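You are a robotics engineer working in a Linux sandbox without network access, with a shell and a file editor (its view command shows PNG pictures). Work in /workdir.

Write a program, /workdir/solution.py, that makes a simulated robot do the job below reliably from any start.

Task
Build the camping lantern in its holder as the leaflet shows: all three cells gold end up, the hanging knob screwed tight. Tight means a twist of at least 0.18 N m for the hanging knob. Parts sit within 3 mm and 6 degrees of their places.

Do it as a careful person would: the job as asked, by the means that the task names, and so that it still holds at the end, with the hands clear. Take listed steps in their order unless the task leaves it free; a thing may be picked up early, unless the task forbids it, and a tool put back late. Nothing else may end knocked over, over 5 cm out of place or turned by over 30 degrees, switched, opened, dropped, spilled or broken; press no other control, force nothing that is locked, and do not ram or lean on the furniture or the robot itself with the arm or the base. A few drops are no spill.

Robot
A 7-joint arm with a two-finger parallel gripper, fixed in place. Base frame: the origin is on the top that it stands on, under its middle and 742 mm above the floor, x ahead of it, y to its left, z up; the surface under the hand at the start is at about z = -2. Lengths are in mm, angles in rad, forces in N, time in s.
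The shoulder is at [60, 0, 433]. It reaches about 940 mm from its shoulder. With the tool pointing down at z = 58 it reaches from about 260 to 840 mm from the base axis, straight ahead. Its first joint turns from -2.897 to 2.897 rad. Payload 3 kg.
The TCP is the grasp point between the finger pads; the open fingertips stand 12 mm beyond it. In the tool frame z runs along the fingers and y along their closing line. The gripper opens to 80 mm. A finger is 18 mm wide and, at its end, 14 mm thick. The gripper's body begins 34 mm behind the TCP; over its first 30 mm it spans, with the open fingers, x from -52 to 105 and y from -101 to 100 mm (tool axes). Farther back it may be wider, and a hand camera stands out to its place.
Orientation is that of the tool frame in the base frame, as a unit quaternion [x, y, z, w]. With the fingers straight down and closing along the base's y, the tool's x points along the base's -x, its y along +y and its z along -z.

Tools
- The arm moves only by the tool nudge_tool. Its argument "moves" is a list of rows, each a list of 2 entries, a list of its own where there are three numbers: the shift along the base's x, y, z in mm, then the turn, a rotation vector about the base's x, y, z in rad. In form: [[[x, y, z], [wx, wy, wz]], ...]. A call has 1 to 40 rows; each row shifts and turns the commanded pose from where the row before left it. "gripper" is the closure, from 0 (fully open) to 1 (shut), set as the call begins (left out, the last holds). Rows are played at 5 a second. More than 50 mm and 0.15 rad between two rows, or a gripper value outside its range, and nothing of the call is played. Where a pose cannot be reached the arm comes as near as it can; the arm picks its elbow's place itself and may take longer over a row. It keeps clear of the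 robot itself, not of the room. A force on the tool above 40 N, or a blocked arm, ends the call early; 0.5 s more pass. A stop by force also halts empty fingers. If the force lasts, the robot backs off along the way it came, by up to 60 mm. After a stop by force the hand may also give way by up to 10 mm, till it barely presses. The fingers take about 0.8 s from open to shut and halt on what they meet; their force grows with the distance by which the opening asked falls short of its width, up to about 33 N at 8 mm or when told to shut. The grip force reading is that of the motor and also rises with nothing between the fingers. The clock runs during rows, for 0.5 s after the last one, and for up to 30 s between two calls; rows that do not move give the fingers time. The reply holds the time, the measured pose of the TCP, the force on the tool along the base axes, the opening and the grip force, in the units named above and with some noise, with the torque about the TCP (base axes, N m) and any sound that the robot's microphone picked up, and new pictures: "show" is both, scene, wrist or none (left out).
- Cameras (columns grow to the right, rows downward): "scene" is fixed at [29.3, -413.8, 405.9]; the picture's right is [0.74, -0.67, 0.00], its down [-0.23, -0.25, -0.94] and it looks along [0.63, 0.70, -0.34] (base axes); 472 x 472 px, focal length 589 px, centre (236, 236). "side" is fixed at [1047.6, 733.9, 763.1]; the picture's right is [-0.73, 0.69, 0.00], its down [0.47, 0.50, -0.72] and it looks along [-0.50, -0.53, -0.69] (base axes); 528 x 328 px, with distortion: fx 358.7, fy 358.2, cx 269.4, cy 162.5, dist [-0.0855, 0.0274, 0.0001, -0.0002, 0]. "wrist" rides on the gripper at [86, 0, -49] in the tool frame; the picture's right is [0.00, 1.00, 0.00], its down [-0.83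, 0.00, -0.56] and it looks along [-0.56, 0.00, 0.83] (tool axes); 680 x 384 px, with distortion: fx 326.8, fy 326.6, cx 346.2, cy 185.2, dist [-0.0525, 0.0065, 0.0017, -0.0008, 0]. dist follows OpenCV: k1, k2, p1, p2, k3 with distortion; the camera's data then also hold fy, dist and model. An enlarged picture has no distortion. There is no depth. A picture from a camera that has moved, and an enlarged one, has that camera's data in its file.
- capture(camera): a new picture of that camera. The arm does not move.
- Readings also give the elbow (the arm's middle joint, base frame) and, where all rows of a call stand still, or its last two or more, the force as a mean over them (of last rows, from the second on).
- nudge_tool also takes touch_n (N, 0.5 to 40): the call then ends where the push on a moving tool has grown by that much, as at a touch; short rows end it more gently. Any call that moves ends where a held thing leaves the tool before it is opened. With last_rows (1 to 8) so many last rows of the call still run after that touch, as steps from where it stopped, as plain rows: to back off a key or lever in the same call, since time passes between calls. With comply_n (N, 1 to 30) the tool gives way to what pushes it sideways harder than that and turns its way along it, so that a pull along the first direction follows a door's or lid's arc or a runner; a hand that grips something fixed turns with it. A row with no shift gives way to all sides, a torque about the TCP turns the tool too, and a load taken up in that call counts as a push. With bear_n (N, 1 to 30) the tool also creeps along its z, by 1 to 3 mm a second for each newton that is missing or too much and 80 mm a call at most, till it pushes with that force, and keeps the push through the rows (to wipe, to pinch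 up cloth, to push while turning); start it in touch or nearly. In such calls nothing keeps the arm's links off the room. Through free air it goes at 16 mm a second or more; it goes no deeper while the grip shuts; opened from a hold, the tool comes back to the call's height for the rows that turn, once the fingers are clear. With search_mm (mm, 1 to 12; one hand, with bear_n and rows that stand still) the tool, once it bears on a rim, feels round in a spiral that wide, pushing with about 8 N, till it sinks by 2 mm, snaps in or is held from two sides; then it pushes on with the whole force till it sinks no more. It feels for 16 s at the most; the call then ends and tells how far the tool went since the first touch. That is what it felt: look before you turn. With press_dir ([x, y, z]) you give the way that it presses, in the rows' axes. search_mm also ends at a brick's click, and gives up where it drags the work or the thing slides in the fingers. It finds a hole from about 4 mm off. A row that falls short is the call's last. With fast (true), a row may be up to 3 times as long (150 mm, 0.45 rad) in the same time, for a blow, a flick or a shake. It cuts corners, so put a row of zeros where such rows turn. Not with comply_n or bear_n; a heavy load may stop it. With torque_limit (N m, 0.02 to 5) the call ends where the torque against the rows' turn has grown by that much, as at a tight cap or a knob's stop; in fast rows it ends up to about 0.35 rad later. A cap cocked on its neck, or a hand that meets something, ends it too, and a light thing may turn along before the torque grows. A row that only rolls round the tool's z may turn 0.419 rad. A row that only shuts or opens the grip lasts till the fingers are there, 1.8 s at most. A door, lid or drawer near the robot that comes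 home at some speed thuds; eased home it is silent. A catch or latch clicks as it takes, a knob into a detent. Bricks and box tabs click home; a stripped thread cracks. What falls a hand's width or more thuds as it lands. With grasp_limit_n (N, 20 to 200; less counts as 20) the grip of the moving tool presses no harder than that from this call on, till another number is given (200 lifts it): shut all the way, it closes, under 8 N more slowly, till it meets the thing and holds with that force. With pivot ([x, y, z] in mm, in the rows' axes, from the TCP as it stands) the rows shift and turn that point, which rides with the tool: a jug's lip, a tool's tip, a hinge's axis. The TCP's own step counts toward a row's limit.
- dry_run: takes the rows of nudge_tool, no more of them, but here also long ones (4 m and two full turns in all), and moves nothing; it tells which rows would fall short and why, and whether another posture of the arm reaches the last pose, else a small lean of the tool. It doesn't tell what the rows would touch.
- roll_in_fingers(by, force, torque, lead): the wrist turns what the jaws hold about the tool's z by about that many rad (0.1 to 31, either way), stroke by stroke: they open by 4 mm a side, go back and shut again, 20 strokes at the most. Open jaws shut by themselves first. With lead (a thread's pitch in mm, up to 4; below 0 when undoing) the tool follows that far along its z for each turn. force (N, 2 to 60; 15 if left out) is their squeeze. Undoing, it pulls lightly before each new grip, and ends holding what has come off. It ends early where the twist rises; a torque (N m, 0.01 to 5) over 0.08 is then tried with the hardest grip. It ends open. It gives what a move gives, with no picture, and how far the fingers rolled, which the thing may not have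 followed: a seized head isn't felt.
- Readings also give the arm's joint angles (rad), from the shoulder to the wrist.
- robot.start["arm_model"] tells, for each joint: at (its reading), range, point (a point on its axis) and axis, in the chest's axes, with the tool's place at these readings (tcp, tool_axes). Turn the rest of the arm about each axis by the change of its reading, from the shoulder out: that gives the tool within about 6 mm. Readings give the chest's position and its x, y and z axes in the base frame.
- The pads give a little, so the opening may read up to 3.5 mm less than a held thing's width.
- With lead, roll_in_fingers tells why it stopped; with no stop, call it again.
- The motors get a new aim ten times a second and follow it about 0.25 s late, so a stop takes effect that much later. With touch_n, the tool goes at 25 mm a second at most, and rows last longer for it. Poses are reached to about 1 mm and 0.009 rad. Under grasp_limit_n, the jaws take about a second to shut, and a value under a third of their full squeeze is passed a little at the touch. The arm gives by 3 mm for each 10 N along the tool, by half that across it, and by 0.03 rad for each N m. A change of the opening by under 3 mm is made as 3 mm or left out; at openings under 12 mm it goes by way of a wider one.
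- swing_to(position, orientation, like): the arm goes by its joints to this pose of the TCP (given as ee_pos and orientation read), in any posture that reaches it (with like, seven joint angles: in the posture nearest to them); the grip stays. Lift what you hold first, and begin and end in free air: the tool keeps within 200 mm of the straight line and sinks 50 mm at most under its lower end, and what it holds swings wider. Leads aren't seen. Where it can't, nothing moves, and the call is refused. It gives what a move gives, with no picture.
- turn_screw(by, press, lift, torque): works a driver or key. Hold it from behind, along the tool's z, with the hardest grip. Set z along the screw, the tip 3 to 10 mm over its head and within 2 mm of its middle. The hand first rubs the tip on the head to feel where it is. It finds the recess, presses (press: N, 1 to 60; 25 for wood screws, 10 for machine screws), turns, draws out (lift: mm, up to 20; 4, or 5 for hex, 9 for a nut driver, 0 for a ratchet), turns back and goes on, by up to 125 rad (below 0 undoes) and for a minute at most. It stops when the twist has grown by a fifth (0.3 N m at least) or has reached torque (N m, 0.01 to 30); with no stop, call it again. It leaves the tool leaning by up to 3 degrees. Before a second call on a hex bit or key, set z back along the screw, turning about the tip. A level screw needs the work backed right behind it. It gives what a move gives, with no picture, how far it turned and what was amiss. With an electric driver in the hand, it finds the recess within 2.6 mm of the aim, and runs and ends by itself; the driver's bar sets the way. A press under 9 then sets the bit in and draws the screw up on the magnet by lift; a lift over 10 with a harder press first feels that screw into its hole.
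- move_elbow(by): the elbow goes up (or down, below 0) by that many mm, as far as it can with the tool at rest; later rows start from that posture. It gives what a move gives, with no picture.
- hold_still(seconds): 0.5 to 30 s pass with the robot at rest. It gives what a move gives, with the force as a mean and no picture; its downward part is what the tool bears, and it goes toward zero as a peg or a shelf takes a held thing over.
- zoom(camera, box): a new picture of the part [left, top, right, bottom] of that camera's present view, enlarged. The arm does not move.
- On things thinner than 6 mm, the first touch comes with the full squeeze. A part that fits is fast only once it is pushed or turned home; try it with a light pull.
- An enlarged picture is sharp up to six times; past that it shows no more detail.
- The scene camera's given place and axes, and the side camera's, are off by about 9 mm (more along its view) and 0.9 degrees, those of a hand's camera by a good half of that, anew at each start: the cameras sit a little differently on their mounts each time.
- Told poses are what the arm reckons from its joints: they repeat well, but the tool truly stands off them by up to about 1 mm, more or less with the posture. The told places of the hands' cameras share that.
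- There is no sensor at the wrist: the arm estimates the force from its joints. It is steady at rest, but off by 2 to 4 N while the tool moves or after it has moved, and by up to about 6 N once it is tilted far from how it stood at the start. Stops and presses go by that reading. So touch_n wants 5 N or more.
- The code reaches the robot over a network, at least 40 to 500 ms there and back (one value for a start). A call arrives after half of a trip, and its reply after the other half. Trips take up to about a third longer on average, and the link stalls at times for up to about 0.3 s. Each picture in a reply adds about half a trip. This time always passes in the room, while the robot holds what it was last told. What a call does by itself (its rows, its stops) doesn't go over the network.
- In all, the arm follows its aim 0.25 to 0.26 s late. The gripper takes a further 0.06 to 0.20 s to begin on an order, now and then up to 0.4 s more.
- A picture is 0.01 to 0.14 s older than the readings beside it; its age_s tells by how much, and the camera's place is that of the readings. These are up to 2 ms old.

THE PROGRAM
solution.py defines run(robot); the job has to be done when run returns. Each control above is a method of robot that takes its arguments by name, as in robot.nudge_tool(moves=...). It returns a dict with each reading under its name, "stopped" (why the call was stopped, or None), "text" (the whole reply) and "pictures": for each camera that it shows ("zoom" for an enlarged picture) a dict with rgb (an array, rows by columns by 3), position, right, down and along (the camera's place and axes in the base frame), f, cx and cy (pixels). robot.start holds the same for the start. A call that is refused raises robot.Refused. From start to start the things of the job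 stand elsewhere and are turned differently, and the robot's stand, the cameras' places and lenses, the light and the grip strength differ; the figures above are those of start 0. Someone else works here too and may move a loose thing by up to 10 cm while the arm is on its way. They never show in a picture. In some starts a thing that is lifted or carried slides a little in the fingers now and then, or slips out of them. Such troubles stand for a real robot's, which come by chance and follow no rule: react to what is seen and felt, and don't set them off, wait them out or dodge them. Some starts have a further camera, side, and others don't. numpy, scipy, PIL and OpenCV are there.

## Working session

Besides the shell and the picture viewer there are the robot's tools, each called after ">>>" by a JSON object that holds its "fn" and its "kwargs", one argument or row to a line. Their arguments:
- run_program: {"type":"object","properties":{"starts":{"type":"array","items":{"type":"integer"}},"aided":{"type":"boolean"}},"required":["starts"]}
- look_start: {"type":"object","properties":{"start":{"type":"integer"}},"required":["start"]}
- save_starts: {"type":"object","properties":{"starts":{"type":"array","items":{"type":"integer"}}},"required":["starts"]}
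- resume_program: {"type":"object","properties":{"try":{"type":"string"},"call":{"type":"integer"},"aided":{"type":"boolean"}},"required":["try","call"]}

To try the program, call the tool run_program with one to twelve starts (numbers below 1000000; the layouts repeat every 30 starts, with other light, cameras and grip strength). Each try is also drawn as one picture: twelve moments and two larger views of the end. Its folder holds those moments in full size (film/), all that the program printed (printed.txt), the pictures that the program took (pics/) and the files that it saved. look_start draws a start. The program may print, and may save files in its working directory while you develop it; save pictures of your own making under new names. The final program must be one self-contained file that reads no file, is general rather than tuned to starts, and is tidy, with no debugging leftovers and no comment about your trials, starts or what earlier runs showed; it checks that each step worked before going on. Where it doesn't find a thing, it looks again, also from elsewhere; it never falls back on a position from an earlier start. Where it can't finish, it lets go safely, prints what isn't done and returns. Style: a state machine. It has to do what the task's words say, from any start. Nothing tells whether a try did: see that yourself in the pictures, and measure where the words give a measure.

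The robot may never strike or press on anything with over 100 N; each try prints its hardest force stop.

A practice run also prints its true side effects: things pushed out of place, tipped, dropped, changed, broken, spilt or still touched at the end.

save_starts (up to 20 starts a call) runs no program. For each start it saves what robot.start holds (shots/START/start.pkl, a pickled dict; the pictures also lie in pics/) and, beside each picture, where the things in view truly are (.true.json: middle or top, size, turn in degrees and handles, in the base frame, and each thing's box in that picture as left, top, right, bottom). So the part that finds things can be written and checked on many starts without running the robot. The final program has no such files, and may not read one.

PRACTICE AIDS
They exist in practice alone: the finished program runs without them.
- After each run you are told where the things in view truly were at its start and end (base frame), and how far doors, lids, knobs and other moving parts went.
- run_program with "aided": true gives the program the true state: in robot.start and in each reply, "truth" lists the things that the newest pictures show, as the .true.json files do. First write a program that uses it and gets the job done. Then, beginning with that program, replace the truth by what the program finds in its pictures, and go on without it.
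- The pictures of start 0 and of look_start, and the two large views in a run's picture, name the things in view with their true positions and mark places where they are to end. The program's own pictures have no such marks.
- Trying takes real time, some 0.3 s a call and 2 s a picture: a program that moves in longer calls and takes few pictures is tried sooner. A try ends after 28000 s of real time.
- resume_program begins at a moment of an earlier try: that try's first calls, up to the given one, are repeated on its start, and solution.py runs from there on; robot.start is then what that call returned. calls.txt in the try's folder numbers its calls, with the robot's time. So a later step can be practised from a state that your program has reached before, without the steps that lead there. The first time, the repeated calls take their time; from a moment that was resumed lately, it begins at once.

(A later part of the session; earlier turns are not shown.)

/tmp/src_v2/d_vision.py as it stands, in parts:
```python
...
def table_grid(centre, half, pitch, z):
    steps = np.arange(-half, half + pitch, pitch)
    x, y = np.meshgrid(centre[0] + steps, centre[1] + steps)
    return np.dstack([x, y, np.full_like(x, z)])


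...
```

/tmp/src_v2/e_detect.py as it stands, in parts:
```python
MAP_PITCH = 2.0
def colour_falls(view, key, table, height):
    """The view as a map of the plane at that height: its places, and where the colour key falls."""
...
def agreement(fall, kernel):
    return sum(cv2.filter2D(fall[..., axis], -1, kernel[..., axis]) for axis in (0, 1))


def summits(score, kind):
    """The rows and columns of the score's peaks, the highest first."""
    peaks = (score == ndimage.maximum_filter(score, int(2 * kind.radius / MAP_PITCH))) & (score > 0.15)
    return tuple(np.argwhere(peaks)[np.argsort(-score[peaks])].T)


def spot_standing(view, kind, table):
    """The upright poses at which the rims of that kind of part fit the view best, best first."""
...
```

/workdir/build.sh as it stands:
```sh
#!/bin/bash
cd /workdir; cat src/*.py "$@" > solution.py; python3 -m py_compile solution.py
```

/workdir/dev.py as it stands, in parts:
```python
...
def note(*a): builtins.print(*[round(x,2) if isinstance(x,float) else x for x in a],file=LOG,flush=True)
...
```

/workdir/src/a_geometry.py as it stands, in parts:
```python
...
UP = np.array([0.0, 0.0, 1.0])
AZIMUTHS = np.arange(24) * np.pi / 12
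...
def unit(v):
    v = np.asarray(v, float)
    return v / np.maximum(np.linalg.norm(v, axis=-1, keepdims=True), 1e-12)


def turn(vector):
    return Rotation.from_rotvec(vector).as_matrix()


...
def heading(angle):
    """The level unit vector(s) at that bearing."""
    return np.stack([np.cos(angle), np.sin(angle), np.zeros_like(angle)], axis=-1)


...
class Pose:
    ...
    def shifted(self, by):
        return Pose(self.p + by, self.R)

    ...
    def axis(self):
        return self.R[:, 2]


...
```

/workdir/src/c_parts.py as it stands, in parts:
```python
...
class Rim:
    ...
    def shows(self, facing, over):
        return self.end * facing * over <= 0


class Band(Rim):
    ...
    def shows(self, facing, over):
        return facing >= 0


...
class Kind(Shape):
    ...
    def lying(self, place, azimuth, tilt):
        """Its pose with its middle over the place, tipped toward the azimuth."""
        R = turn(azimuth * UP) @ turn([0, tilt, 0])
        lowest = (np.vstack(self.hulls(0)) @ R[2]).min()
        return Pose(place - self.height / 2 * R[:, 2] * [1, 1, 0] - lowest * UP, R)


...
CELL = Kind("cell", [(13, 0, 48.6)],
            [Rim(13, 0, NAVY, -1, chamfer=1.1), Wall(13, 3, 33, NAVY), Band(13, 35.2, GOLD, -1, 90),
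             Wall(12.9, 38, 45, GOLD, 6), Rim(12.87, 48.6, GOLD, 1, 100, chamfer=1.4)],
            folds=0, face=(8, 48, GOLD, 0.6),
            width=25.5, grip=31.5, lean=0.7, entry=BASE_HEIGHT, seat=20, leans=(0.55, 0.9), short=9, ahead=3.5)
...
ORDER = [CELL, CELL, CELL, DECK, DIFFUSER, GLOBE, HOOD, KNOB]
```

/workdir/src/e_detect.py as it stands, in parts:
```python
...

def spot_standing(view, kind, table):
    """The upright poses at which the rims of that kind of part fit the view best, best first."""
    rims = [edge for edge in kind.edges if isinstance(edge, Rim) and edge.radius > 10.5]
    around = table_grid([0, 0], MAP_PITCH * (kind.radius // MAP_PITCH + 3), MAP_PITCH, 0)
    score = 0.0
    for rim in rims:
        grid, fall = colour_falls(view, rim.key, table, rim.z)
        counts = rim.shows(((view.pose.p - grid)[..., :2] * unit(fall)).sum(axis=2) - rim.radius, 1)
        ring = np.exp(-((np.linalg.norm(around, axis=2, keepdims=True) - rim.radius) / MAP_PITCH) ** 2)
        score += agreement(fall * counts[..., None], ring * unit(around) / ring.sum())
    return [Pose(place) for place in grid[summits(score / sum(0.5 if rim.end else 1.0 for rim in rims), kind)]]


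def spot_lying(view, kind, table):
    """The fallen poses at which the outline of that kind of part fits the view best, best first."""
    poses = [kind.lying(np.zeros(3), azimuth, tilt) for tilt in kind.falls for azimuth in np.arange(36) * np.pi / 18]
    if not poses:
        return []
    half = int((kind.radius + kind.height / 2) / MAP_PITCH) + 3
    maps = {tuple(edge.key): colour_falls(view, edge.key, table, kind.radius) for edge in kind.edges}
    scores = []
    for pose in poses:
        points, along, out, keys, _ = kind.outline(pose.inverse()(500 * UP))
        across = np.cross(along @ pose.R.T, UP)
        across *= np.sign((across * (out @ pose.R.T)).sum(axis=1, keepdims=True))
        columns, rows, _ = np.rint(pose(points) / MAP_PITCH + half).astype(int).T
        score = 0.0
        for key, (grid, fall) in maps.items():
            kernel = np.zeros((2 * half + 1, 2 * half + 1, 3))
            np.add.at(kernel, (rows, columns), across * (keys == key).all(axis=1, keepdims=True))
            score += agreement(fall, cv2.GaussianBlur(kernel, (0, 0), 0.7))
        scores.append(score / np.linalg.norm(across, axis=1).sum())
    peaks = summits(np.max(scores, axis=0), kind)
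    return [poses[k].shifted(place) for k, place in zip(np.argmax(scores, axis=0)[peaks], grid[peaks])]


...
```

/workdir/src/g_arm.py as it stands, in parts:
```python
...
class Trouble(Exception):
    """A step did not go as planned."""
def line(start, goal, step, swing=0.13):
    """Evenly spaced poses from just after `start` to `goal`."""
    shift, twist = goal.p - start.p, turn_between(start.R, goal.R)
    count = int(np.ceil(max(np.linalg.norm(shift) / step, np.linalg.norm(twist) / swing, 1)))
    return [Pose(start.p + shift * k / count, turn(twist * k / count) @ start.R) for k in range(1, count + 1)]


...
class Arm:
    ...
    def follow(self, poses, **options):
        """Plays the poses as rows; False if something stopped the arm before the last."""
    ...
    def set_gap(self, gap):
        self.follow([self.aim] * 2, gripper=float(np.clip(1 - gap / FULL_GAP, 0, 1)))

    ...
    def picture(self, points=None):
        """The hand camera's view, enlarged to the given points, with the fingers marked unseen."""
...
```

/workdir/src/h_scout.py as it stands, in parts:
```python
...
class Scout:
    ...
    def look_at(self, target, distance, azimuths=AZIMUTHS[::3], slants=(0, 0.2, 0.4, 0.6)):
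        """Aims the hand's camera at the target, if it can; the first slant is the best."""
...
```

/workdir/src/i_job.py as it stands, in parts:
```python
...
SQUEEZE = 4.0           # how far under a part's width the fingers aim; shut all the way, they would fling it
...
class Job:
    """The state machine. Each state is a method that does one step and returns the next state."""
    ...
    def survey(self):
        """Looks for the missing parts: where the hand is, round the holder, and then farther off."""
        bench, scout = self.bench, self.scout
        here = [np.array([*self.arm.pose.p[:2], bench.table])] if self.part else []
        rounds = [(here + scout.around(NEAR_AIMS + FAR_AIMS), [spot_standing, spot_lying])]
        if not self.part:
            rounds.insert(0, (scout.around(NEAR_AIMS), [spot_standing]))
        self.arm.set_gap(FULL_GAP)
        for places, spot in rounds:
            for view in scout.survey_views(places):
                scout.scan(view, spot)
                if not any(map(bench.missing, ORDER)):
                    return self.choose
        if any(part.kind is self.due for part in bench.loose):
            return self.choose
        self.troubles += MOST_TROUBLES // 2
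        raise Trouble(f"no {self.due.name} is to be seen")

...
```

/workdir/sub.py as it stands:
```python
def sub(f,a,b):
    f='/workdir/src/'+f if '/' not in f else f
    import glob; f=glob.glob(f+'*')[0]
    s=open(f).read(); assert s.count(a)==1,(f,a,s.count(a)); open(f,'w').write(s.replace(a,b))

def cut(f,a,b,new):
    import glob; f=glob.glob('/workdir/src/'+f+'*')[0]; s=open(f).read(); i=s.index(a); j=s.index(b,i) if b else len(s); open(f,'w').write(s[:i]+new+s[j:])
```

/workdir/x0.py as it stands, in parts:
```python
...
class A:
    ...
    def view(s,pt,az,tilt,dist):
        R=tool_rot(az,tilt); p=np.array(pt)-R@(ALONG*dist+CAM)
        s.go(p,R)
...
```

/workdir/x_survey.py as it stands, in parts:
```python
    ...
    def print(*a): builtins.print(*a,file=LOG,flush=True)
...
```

View /tmp/o.jpg

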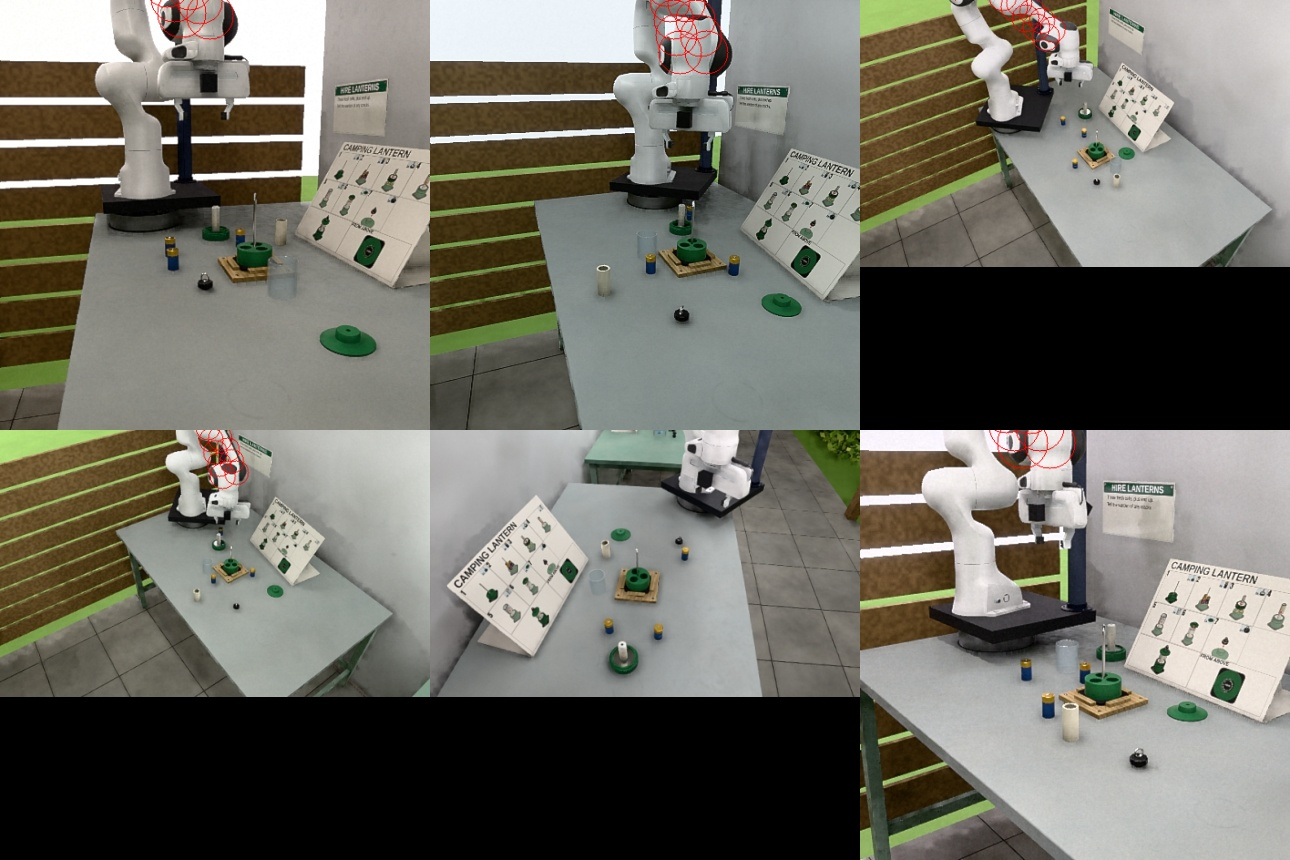

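```bash
cd /workdir && cat > e1.py <<'EOF'
from sub import *
cut('e_','def spot_standing','def spot_lying','''def spot_standing(view, kind, table, tilt=0.0):
    """The poses on end at which the rims of that kind of part fit the view best, best first."""
    pose = kind.lying(np.zeros(3), 0, tilt)
    rims = [edge for edge in kind.edges if isinstance(edge, Rim) and edge.radius > 10.5]
    around = table_grid([0, 0], MAP_PITCH * (kind.radius // MAP_PITCH + 3), MAP_PITCH, 0)
    score = 0.0
    for rim in rims:
        grid, fall = colour_falls(view, rim.key, table, pose(rim.z * UP)[2])
        counts = rim.shows(((view.pose.p - grid)[..., :2] * unit(fall)).sum(axis=2) - rim.radius, pose.axis[2])
        ring = np.exp(-((np.linalg.norm(around, axis=2, keepdims=True) - rim.radius) / MAP_PITCH) ** 2)
        score += agreement(fall * counts[..., None], ring * unit(around) / ring.sum())
    score /= sum(0.5 if rim.end else 1.0 for rim in rims)
    return [pose.shifted(place) for place in grid[summits(score, kind)]]


def spot_upturned(view, kind, table):
    return spot_standing(view, kind, table, np.pi) if kind is CELL else []


''')
sub('i_',"[spot_standing, spot_lying]","[spot_standing, spot_lying, spot_upturned]")
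EOF
python3 e1.py; cat > dev_drop.py <<'EOF'


# ---- dev: let go of each part once, in the air
_carry=Job.carry; _init=Job.__init__; DROPPED=set()
def tell(job):
    for t in STATE.get('last') or []: note('   TRUE',{k:v for k,v in t.items() if k in('name','centre','size','yaw')})
def init(job,robot):
    _init(job,robot); seed=int(abs(robot.start['ee_pos'][0])*10+abs(robot.start['ee_pos'][1])*10); job.rng=np.random.default_rng(seed+SALT); job.mode=MODES[seed%len(MODES)]
    builtins.print('mode',job.mode)
    if job.mode!='cells': ORDER[:]=ORDER[3:]+ORDER[:3]
def carry(job):
    k=len(job.bench.fitted) if job.mode!='only' else job.part.kind
    if k in DROPPED: return _carry(job)
    DROPPED.add(k); arm=job.arm; a=arm.aim; r=job.rng
    b=a.shifted(25*UP)@Pose(np.zeros(3),turn([0,r.uniform(.1,.75),0]))
    arm.follow(line(a,b,20)); b=arm.aim
    d=heading(r.uniform(0,6.3))*r.uniform(0,10)
    arm.follow([b.shifted(d*k) for k in(1,2,3)],gripper=max(0,1-(job.width+20)/80)); arm.follow(line(arm.aim,a,20)); arm.set_gap(job.width-SQUEEZE)
    note('DROPPED',job.part.kind.name)
    if job.mode=='only':
        job.held=None; arm.set_gap(80); p=np.array([*a.p[:2],job.bench.table])
        if job.scout.look_at(p,490): arm.picture(); arm.picture(p+130*heading(AZIMUTHS)); tell(job)
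        ORDER.append(ORDER.pop(0))
        return None if ORDER[0] is CELL else job.choose
    raise Trouble('dev drop')
Job.carry=carry; Job.__init__=init
EOF
echo "MODES=['cells','only']; SALT=0" > dev_x.py; ./build.sh dev.py dev_drop.py dev_x.py; python3 - <<'EOF'
import pickle
for m in (0,1): print([s for s in range(30) for e in [pickle.load(open(f'/workdir/shots/{s}/start.pkl','rb'))['ee_pos']] if int(abs(e[0])*10+abs(e[1])*10)%2==m])
EOF
```

```text
[5, 7, 9, 13, 15, 19, 21, 25, 26, 29]
[0, 1, 2, 3, 4, 6, 8, 10, 11, 12, 14, 16, 17, 18, 20, 22, 23, 24, 27, 28]
```

>>> {"fn": "run_program", "kwargs": {
  "starts": [5,13,25,29,19,1,4,8,18,23,24,27],
  "aided": true
}}

```text
start 5: the program ran to its end; ended at 598 s after 306 calls; force stops 1, the hardest at 40 N; side effects: hl cell3 is still touched; picture: runs/022_start5/film.png
truly, at the start (base frame, mm): large cell middle [610.0, -145.0, 19.0], turned -52.0 degrees; large cell middle [521.0, -361.0, 19.0], turned 85.0 degrees; large cell middle [640.0, -310.0, 19.0], turned -125.0 degrees; lamp deck middle [713.0, -430.0, 40.0], turned -102.0 degrees; diffuser tube middle [619.0, 24.0, 28.0], turned -147.0 degrees; lantern globe middle [421.0, 109.0, 29.0], turned 1.0 degrees; lantern hood middle [439.0, -306.0, 4.0], turned 136.0 degrees; hanging knob middle [419.0, -18.0, 11.0], turned 86.0 degrees; lantern base middle [526.0, -209.0, 88.0], turned 137.0 degrees
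truly, at the end (base frame, mm): large cell middle [541.0, -193.0, 39.0], turned 9.0 degrees; large cell middle [506.0, -204.0, 39.0], turned -49.0 degrees; large cell middle [499.0, -450.0, 128.0], turned 34.0 degrees; lamp deck middle [713.0, -430.0, 40.0], turned -102.0 degrees; diffuser tube middle [619.0, 24.0, 28.0], turned -147.0 degrees; lantern globe middle [421.0, 109.0, 29.0], turned 1.0 degrees; lantern hood middle [439.0, -306.0, 4.0], turned 136.0 degrees; hanging knob middle [419.0, -18.0, 11.0], turned 86.0 degrees; lantern leaflet middle [365.0, -487.0, 127.0], turned 132.0 degrees; lantern base middle [526.0, -209.0, 88.0], turned 137.0 degrees
mode cells
grip: the cell is no longer where it was
carry: dev drop
carry: dev drop
carry: dev drop
survey: a swing ended early (the arm was blocked (hand on something outside); the commanded pose is now the measured one)
set_down: there is no free place for the cell
set_down: there is no free place for the cell
set_down: there is no free place for the cell
set_down: there is no free place for the cell
set_down: there is no free place for the cell
set_down: there is no free place for the cell
set_down: there is no free place for the cell
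set_down: there is no free place for the cell
set_down: there is no free place for the cell
set_down: there is no free place for the cell
set_down: there is no free place for the cell
set_down: there is no free place for the cell
Not done: cell, lamp deck, diffuser tube, globe, hood, hanging knob

start 13: the program ran to its end; ended at 1116 s after 608 calls; force stops 0; side effects: hl cell3 was dropped, not set down; hl deck was dropped, not set down; hl cell2 was dropped, not set down; picture: runs/022_start13/film.png
truly, at the start (base frame, mm): large cell middle [428.0, 369.0, 17.0], turned 94.0 degrees; large cell middle [310.0, 209.0, 17.0], turned -87.0 degrees; large cell middle [299.0, 273.0, 17.0], turned -29.0 degrees; lamp deck middle [339.0, 102.0, 37.0], turned 165.0 degrees; diffuser tube middle [740.0, 156.0, 25.0], turned 146.0 degrees; lantern globe middle [580.0, 373.0, 27.0], turned 80.0 degrees; lantern hood middle [747.0, 256.0, 2.0], turned -111.0 degrees; hanging knob middle [595.0, 151.0, 9.0], turned -86.0 degrees; lantern base middle [470.0, 252.0, 85.0], turned 7.0 degrees; lantern leaflet middle [511.0, 563.0, 124.0], turned 9.0 degrees
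truly, at the end (base frame, mm): large cell middle [450.0, 261.0, 37.0], turned -77.0 degrees; large cell middle [471.0, 231.0, 37.0], turned 6.0 degrees; large cell middle [487.0, 265.0, 37.0], turned 118.0 degrees; lamp deck middle [470.0, 252.0, 91.0], turned -172.0 degrees; diffuser tube middle [470.0, 252.0, 101.0], turned -86.0 degrees; lantern globe middle [471.0, 251.0, 103.0], turned -96.0 degrees; lantern hood middle [470.0, 252.0, 148.0], turned -96.0 degrees; hanging knob middle [939.0, 99.0, 9.0], turned 5.0 degrees
mode cells
carry: dev drop
grip: the cell is no longer where it was
carry: dev drop
carry: dev drop
carry: dev drop
carry: dev drop
carry: dev drop
carry: dev drop
carry: dev drop
inspect: the hand cannot get at the hanging knob
inspect: the hand cannot get at the hanging knob
inspect: the hand cannot get at the hanging knob
inspect: the hand cannot get at the hanging knob
inspect: the hand cannot get at the hanging knob
inspect: the hand cannot get at the hanging knob
inspect: the hand cannot get at the hanging knob
inspect: the hand cannot get at the hanging knob
inspect: the hand cannot get at the hanging knob
inspect: the hand cannot get at the hanging knob
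Not done: hanging knob

start 25: the program ran to its end; ended at 599 s after 311 calls; force stops 0; side effects: none; picture: runs/022_start25/film.png
truly, at the start (base frame, mm): large cell middle [665.0, 34.0, 19.0], turned -72.0 degrees; large cell middle [320.0, 190.0, 19.0], turned 9.0 degrees; large cell middle [323.0, 84.0, 19.0], turned 125.0 degrees; lamp deck middle [542.0, 231.0, 39.0], turned -109.0 degrees; diffuser tube middle [635.0, 287.0, 27.0], turned 1.0 degrees; lantern globe middle [544.0, -81.0, 29.0], turned 166.0 degrees; lantern hood middle [798.0, 153.0, 4.0], turned -103.0 degrees; hanging knob middle [620.0, -42.0, 11.0], turned 90.0 degrees; lantern leaflet middle [434.0, 462.0, 126.0], turned 3.0 degrees; lantern base middle [451.0, 113.0, 87.0], turned 3.0 degrees
truly, at the end (base frame, mm): large cell middle [452.0, 91.0, 39.0], turned -119.0 degrees; large cell middle [431.0, 122.0, 39.0], turned 89.0 degrees; large cell middle [239.0, 90.0, -6.0], turned -154.0 degrees; lamp deck middle [656.0, 223.0, 39.0], turned -67.0 degrees; diffuser tube middle [635.0, 287.0, 27.0], turned 1.0 degrees; lantern globe middle [544.0, -81.0, 29.0], turned 166.0 degrees; lantern hood middle [798.0, 153.0, 4.0], turned -103.0 degrees; hanging knob middle [620.0, -42.0, 11.0], turned 90.0 degrees
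mode cells
carry: dev drop
carry: dev drop
grip: the way up ended early (stopped in row 4: the held thing left the tool; the commanded pose is now the measured one)
grip: the way up ended early (stopped in row 7: the held thing left the tool; the commanded pose is now the measured one)
grip: the way up ended early (stopped in row 7: the held thing left the tool; the commanded pose is now the measured one)
grip: the way up ended early (stopped in row 7: the held thing left the tool; the commanded pose is now the measured one)
survey: no cell is to be seen
survey: no cell is to be seen
Not done: cell, lamp deck, diffuser tube, globe, hood, hanging knob

start 29: the program ran to its end; ended at 824 s after 510 calls; force stops 1, the hardest at 40 N; side effects: hl knob is still touched; picture: runs/022_start29/film.png
truly, at the start (base frame, mm): large cell middle [186.0, 745.0, 18.0], turned 87.0 degrees; large cell middle [78.0, 377.0, 18.0], turned -75.0 degrees; large cell middle [49.0, 557.0, 18.0], turned -77.0 degrees; lamp deck middle [-19.0, 313.0, 39.0], turned 124.0 degrees; diffuser tube middle [231.0, 430.0, 27.0], turned 7.0 degrees; lantern globe middle [58.0, 693.0, 28.0], turned 25.0 degrees; lantern hood middle [313.0, 665.0, 3.0], turned -131.0 degrees; hanging knob middle [411.0, 674.0, 10.0], turned -153.0 degrees; lantern base middle [156.0, 542.0, 87.0], turned 95.0 degrees
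truly, at the end (base frame, mm): large cell middle [146.0, 523.0, 38.0], turned -25.0 degrees; large cell middle [144.0, 559.0, 38.0], turned 172.0 degrees; large cell middle [177.0, 543.0, 38.0], turned 113.0 degrees; lamp deck middle [156.0, 541.0, 93.0], turned 125.0 degrees; diffuser tube middle [156.0, 542.0, 103.0], turned -1.0 degrees; lantern globe middle [156.0, 542.0, 104.0], turned 5.0 degrees; lantern hood middle [156.0, 542.0, 149.0], turned -101.0 degrees; hanging knob middle [148.0, 713.0, 120.0], turned -118.0 degrees; lantern base middle [156.0, 542.0, 87.0], turned 95.0 degrees; lantern leaflet middle [-163.0, 619.0, 126.0], turned 107.0 degrees
mode cells
carry: dev drop
carry: dev drop
carry: dev drop
carry: dev drop
carry: dev drop
carry: dev drop
carry: dev drop
carry: dev drop
set_down: there is no free place for the hanging knob
set_down: there is no free place for the hanging knob
set_down: there is no free place for the hanging knob
set_down: there is no free place for the hanging knob
set_down: there is no free place for the hanging knob
set_down: there is no free place for the hanging knob
set_down: there is no free place for the hanging knob
set_down: there is no free place for the hanging knob
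set_down: there is no free place for the hanging knob
set_down: there is no free place for the hanging knob
set_down: there is no free place for the hanging knob
set_down: there is no free place for the hanging knob
set_down: there is no free place for the hanging knob
Not done: hanging knob

start 19: the program ran to its end; ended at 644 s after 300 calls; force stops 0; side effects: hl cell1 on the floor; picture: runs/022_start19/film.png
truly, at the start (base frame, mm): large cell middle [379.0, 188.0, 25.0], turned -34.0 degrees; large cell middle [275.0, 285.0, 25.0], turned 168.0 degrees; large cell middle [246.0, 384.0, 25.0], turned 36.0 degrees; lamp deck middle [318.0, 70.0, 45.0], turned -51.0 degrees; diffuser tube middle [695.0, 356.0, 33.0], turned -19.0 degrees; lantern globe middle [476.0, 466.0, 35.0], turned -24.0 degrees; lantern hood middle [622.0, 148.0, 10.0], turned -134.0 degrees; hanging knob middle [465.0, 150.0, 17.0], turned -172.0 degrees; lantern base middle [441.0, 283.0, 93.0], turned 2.0 degrees; lantern leaflet middle [450.0, 621.0, 132.0], turned 0.0 degrees
truly, at the end (base frame, mm): large cell middle [658.0, -775.0, -727.0], turned -17.0 degrees; large cell middle [423.0, 293.0, 45.0], turned -117.0 degrees; large cell middle [441.0, 262.0, 45.0], turned 162.0 degrees; lamp deck middle [318.0, 70.0, 45.0], turned -51.0 degrees; diffuser tube middle [695.0, 356.0, 33.0], turned -19.0 degrees; lantern globe middle [476.0, 466.0, 35.0], turned -24.0 degrees; lantern hood middle [622.0, 148.0, 10.0], turned -134.0 degrees; hanging knob middle [465.0, 150.0, 17.0], turned -172.0 degrees
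mode cells
carry: dev drop
carry: dev drop
survey: no cell is to be seen
survey: no cell is to be seen
Not done: cell, lamp deck, diffuser tube, globe, hood, hanging knob

start 1: the program ran to its end; ended at 220 s after 161 calls; force stops 0; side effects: hl diffuser on the floor; picture: runs/022_start1/film.png
truly, at the start (base frame, mm): large cell middle [632.0, 253.0, 21.0], turned -58.0 degrees; large cell middle [622.0, 53.0, 21.0], turned -33.0 degrees; large cell middle [675.0, 43.0, 21.0], turned -165.0 degrees; lamp deck middle [820.0, 171.0, 41.0], turned 81.0 degrees; diffuser tube middle [552.0, 48.0, 30.0], turned -33.0 degrees; lantern globe middle [495.0, 266.0, 31.0], turned -128.0 degrees; lantern hood middle [230.0, 268.0, 6.0], turned -18.0 degrees; hanging knob middle [382.0, 235.0, 13.0], turned -47.0 degrees; lantern base middle [529.0, 135.0, 90.0], turned 179.0 degrees; lantern leaflet middle [467.0, -156.0, 129.0], turned 169.0 degrees
truly, at the end (base frame, mm): large cell middle [632.0, 253.0, 21.0], turned -58.0 degrees; large cell middle [622.0, 53.0, 21.0], turned -33.0 degrees; large cell middle [675.0, 43.0, 21.0], turned -165.0 degrees; lamp deck middle [681.0, 286.0, 22.0], turned 41.0 degrees; diffuser tube middle [1290.0, -293.0, -729.0], turned -100.0 degrees; lantern globe middle [354.0, -10.0, 25.0], turned 92.0 degrees; lantern hood middle [256.0, 300.0, 6.0], turned -19.0 degrees; hanging knob middle [233.0, 141.0, 10.0], turned 96.0 degrees; lantern base middle [529.0, 135.0, 90.0], turned 179.0 degrees
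mode only
Not done: cell, cell, cell, lamp deck, diffuser tube, globe, hood, hanging knob

start 4: the program ran to its end; ended at 282 s after 161 calls; force stops 0; side effects: hl knob on the floor; picture: runs/022_start4/film.png
truly, at the start (base frame, mm): large cell middle [452.0, 15.0, 21.0], turned -114.0 degrees; large cell middle [358.0, 24.0, 21.0], turned -145.0 degrees; large cell middle [333.0, 216.0, 21.0], turned -24.0 degrees; lamp deck middle [228.0, 178.0, 41.0], turned 71.0 degrees; diffuser tube middle [340.0, 330.0, 29.0], turned 123.0 degrees; lantern globe middle [652.0, 195.0, 31.0], turned -125.0 degrees; lantern hood middle [849.0, 217.0, 6.0], turned 91.0 degrees; hanging knob middle [584.0, 57.0, 13.0], turned -128.0 degrees; lantern base middle [506.0, 192.0, 89.0], turned -2.0 degrees
truly, at the end (base frame, mm): 
mode only
Not done: cell, cell, cell, lamp deck, diffuser tube, globe, hood, hanging knob

start 8: the program ran to its end; ended at 854 s after 433 calls; force stops 3, the hardest at 252 N; side effects: hl globe is still touched; picture: runs/022_start8/film.png
truly, at the start (base frame, mm): large cell middle [251.0, 625.0, 19.0], turned 18.0 degrees; large cell middle [512.0, 550.0, 19.0], turned 131.0 degrees; large cell middle [470.0, 403.0, 19.0], turned -174.0 degrees; lamp deck middle [305.0, 742.0, 39.0], turned 150.0 degrees; diffuser tube middle [195.0, 611.0, 28.0], turned -144.0 degrees; lantern globe middle [354.0, 318.0, 29.0], turned -154.0 degrees; lantern hood middle [209.0, 372.0, 4.0], turned -66.0 degrees; hanging knob middle [173.0, 538.0, 11.0], turned -70.0 degrees; lantern base middle [328.0, 463.0, 88.0], turned -142.0 degrees
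truly, at the end (base frame, mm): large cell middle [252.0, 625.0, 19.0], turned 18.0 degrees; large cell middle [512.0, 550.0, 19.0], turned 131.0 degrees; large cell middle [470.0, 403.0, 19.0], turned -174.0 degrees; lamp deck middle [513.0, 786.0, 21.0], turned 74.0 degrees; diffuser tube middle [139.0, 580.0, 9.0], turned 102.0 degrees; lantern globe middle [96.0, 99.0, 23.0], turned -134.0 degrees; lantern hood middle [184.0, 376.0, 4.0], turned -72.0 degrees; hanging knob middle [173.0, 538.0, 11.0], turned -70.0 degrees; lantern leaflet middle [614.0, 280.0, 127.0], turned -152.0 degrees; lantern base middle [328.0, 463.0, 88.0], turned -142.0 degrees
mode only
grip: the way down is not free (stopped in row 7: the force on the tool changed by as much as was asked; the commanded pose now lies on the row's line, as far along as the tool got)
survey: a swing ended early (the arm was blocked; the commanded pose is now the measured one)
survey: a swing ended early (the arm was blocked; the commanded pose is now the measured one)
survey: a swing ended early (the arm was blocked; the commanded pose is now the measured one)
survey: a swing ended early (the arm was blocked; the commanded pose is now the measured one)
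survey: a swing ended early (the arm was blocked (hand on something outside); the commanded pose is now the measured one)
survey: a swing ended early (the arm was blocked; the commanded pose is now the measured one)
survey: a swing ended early (the arm was blocked (hand on something outside); the commanded pose is now the measured one)
survey: a swing ended early (the force on the tool passed its limit at 80 N (the readings are from after the stop); the commanded pose is now the measured one)
survey: a swing ended early (the force on the tool passed its limit at 252 N (the readings are from after the stop); the commanded pose is now the measured one)
survey: a swing ended early (the force on the tool passed its limit at 112 N (the readings are from after the stop); the commanded pose is now the measured one)
Not done: hanging knob, cell, cell, cell, lamp deck, diffuser tube, globe, hood

start 18: the program ran to its end; ended at 226 s after 164 calls; force stops 0; side effects: hl globe on the floor; picture: runs/022_start18/film.png
truly, at the start (base frame, mm): large cell middle [258.0, 658.0, 25.0], turned 111.0 degrees; large cell middle [367.0, 626.0, 25.0], turned -35.0 degrees; large cell middle [368.0, 478.0, 25.0], turned -128.0 degrees; lamp deck middle [435.0, 674.0, 45.0], turned -144.0 degrees; diffuser tube middle [169.0, 597.0, 33.0], turned -11.0 degrees; lantern globe middle [16.0, 588.0, 35.0], turned 24.0 degrees; lantern hood middle [51.0, 322.0, 10.0], turned -25.0 degrees; hanging knob middle [42.0, 471.0, 17.0], turned -149.0 degrees; lantern base middle [222.0, 513.0, 93.0], turned -139.0 degrees
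truly, at the end (base frame, mm): large cell middle [258.0, 658.0, 25.0], turned 111.0 degrees; large cell middle [367.0, 626.0, 25.0], turned -35.0 degrees; large cell middle [368.0, 478.0, 25.0], turned -128.0 degrees; lamp deck middle [486.0, 717.0, 45.0], turned -151.0 degrees; diffuser tube middle [73.0, 522.0, 15.0], turned 142.0 degrees; lantern globe middle [-145.0, -408.0, -705.0], turned -12.0 degrees; lantern hood middle [58.0, 390.0, 10.0], turned -26.0 degrees; hanging knob middle [4.0, 413.0, 17.0], turned 91.0 degrees; lantern base middle [222.0, 513.0, 93.0], turned -139.0 degrees
mode only
Not done: cell, cell, cell, lamp deck, diffuser tube, globe, hood, hanging knob

start 23: the program ran to its end; ended at 232 s after 153 calls; force stops 0; side effects: none; picture: runs/022_start23/film.png
truly, at the start (base frame, mm): large cell middle [299.0, 546.0, 20.0], turned -85.0 degrees; large cell middle [464.0, 376.0, 20.0], turned -49.0 degrees; large cell middle [381.0, 490.0, 20.0], turned -126.0 degrees; lamp deck middle [458.0, 708.0, 40.0], turned 136.0 degrees; diffuser tube middle [249.0, 506.0, 29.0], turned 100.0 degrees; lantern globe middle [60.0, 422.0, 30.0], turned -1.0 degrees; lantern hood middle [231.0, 293.0, 5.0], turned 42.0 degrees; hanging knob middle [143.0, 372.0, 12.0], turned -126.0 degrees; lantern leaflet middle [521.0, 204.0, 128.0], turned -132.0 degrees; lantern base middle [306.0, 407.0, 89.0], turned -141.0 degrees
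truly, at the end (base frame, mm): large cell middle [299.0, 546.0, 20.0], turned -85.0 degrees; large cell middle [464.0, 376.0, 20.0], turned -49.0 degrees; large cell middle [381.0, 490.0, 20.0], turned -126.0 degrees; lamp deck middle [500.0, 802.0, 40.0], turned 133.0 degrees; diffuser tube middle [290.0, 655.0, 10.0], turned 165.0 degrees; lantern globe middle [32.0, 404.0, 24.0], turned 24.0 degrees; lantern hood middle [241.0, 330.0, 16.0], turned 47.0 degrees; hanging knob middle [-116.0, 171.0, 10.0], turned -119.0 degrees; lantern base middle [306.0, 407.0, 89.0], turned -141.0 degrees
mode only
Not done: cell, cell, cell, lamp deck, diffuser tube, globe, hood, hanging knob

start 24: the program ran to its end; ended at 397 s after 203 calls; force stops 0; side effects: hl globe is still touched; picture: runs/022_start24/film.png
truly, at the start (base frame, mm): large cell middle [153.0, 655.0, 16.0], turned -120.0 degrees; large cell middle [387.0, 733.0, 16.0], turned -170.0 degrees; large cell middle [331.0, 637.0, 16.0], turned -140.0 degrees; lamp deck middle [283.0, 751.0, 36.0], turned -33.0 degrees; diffuser tube middle [433.0, 611.0, 24.0], turned -77.0 degrees; lantern globe middle [189.0, 408.0, 26.0], turned 8.0 degrees; lantern hood middle [41.0, 600.0, 1.0], turned -149.0 degrees; hanging knob middle [55.0, 479.0, 8.0], turned -158.0 degrees; lantern base middle [256.0, 563.0, 84.0], turned -133.0 degrees; lantern leaflet middle [494.0, 327.0, 123.0], turned -129.0 degrees
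truly, at the end (base frame, mm): large cell middle [153.0, 655.0, 16.0], turned -120.0 degrees; large cell middle [387.0, 733.0, 16.0], turned -172.0 degrees; large cell middle [331.0, 637.0, 16.0], turned -140.0 degrees; lamp deck middle [483.0, 881.0, 17.0], turned -41.0 degrees; diffuser tube middle [488.0, 556.0, 6.0], turned -136.0 degrees; lantern globe middle [149.0, 233.0, 32.0], turned -23.0 degrees; lantern hood middle [63.0, 687.0, 1.0], turned -149.0 degrees; hanging knob middle [-45.0, 243.0, 8.0], turned 73.0 degrees; lantern base middle [256.0, 563.0, 84.0], turned -133.0 degrees
mode only
grip: the hood is no longer where it was
Not done: cell, cell, cell, lamp deck, diffuser tube, globe, hood, hanging knob

start 27: the program ran to its end; ended at 290 s after 181 calls; force stops 1, the hardest at 40 N; side effects: none; picture: runs/022_start27/film.png
truly, at the start (base frame, mm): large cell middle [677.0, 130.0, 22.0], turned -166.0 degrees; large cell middle [828.0, 141.0, 22.0], turned 122.0 degrees; large cell middle [734.0, 183.0, 22.0], turned -166.0 degrees; lamp deck middle [676.0, 301.0, 42.0], turned -12.0 degrees; diffuser tube middle [533.0, 413.0, 30.0], turned 77.0 degrees; lantern globe middle [428.0, 75.0, 32.0], turned 108.0 degrees; lantern hood middle [269.0, 67.0, 7.0], turned -158.0 degrees; hanging knob middle [362.0, 176.0, 14.0], turned -113.0 degrees; lantern leaflet middle [613.0, -152.0, 129.0], turned 180.0 degrees; lantern base middle [571.0, 191.0, 90.0], turned -178.0 degrees
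truly, at the end (base frame, mm): large cell middle [677.0, 130.0, 22.0], turned -166.0 degrees; large cell middle [828.0, 141.0, 22.0], turned 122.0 degrees; large cell middle [734.0, 183.0, 22.0], turned -166.0 degrees; lamp deck middle [442.0, 295.0, 23.0], turned -148.0 degrees; diffuser tube middle [570.0, 424.0, 12.0], turned 105.0 degrees; lantern globe middle [418.0, 69.0, 25.0], turned 87.0 degrees; lantern hood middle [262.0, 68.0, 7.0], turned -158.0 degrees; hanging knob middle [312.0, 140.0, 12.0], turned 110.0 degrees; lantern base middle [571.0, 191.0, 90.0], turned -178.0 degrees
mode only
grip: the way down is not free (stopped in row 9: the force on the tool passed its limit at 40 N (the readings are from after the stop); the commanded pose is now the measured one)
Not done: cell, cell, cell, lamp deck, diffuser tube, globe, hood, hanging knob
```

```bash
cd /workdir; wc -l src/*.py dev*.py; ls runs | tail -30
```

```text
   90 src/a_geometry.py
   94 src/b_kinematics.py
  188 src/c_parts.py
  227 src/d_vision.py
  108 src/e_detect.py
  354 src/f_room.py
  142 src/g_arm.py
  129 src/h_scout.py
  293 src/i_job.py
   39 dev.py
   26 dev_drop.py
   14 dev_truth.py
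    1 dev_x.py
 1705 total
015_start9
016_start11
017_start11
018_start16
019_start0
020_start11
020_start12
020_start14
020_start16
020_start17
020_start19
020_start20
020_start22
020_start26
020_start3
020_start6
020_start7
021_start16
022_start1
022_start13
022_start18
022_start19
022_start23
022_start24
022_start25
022_start27
022_start29
022_start4
022_start5
022_start8
```

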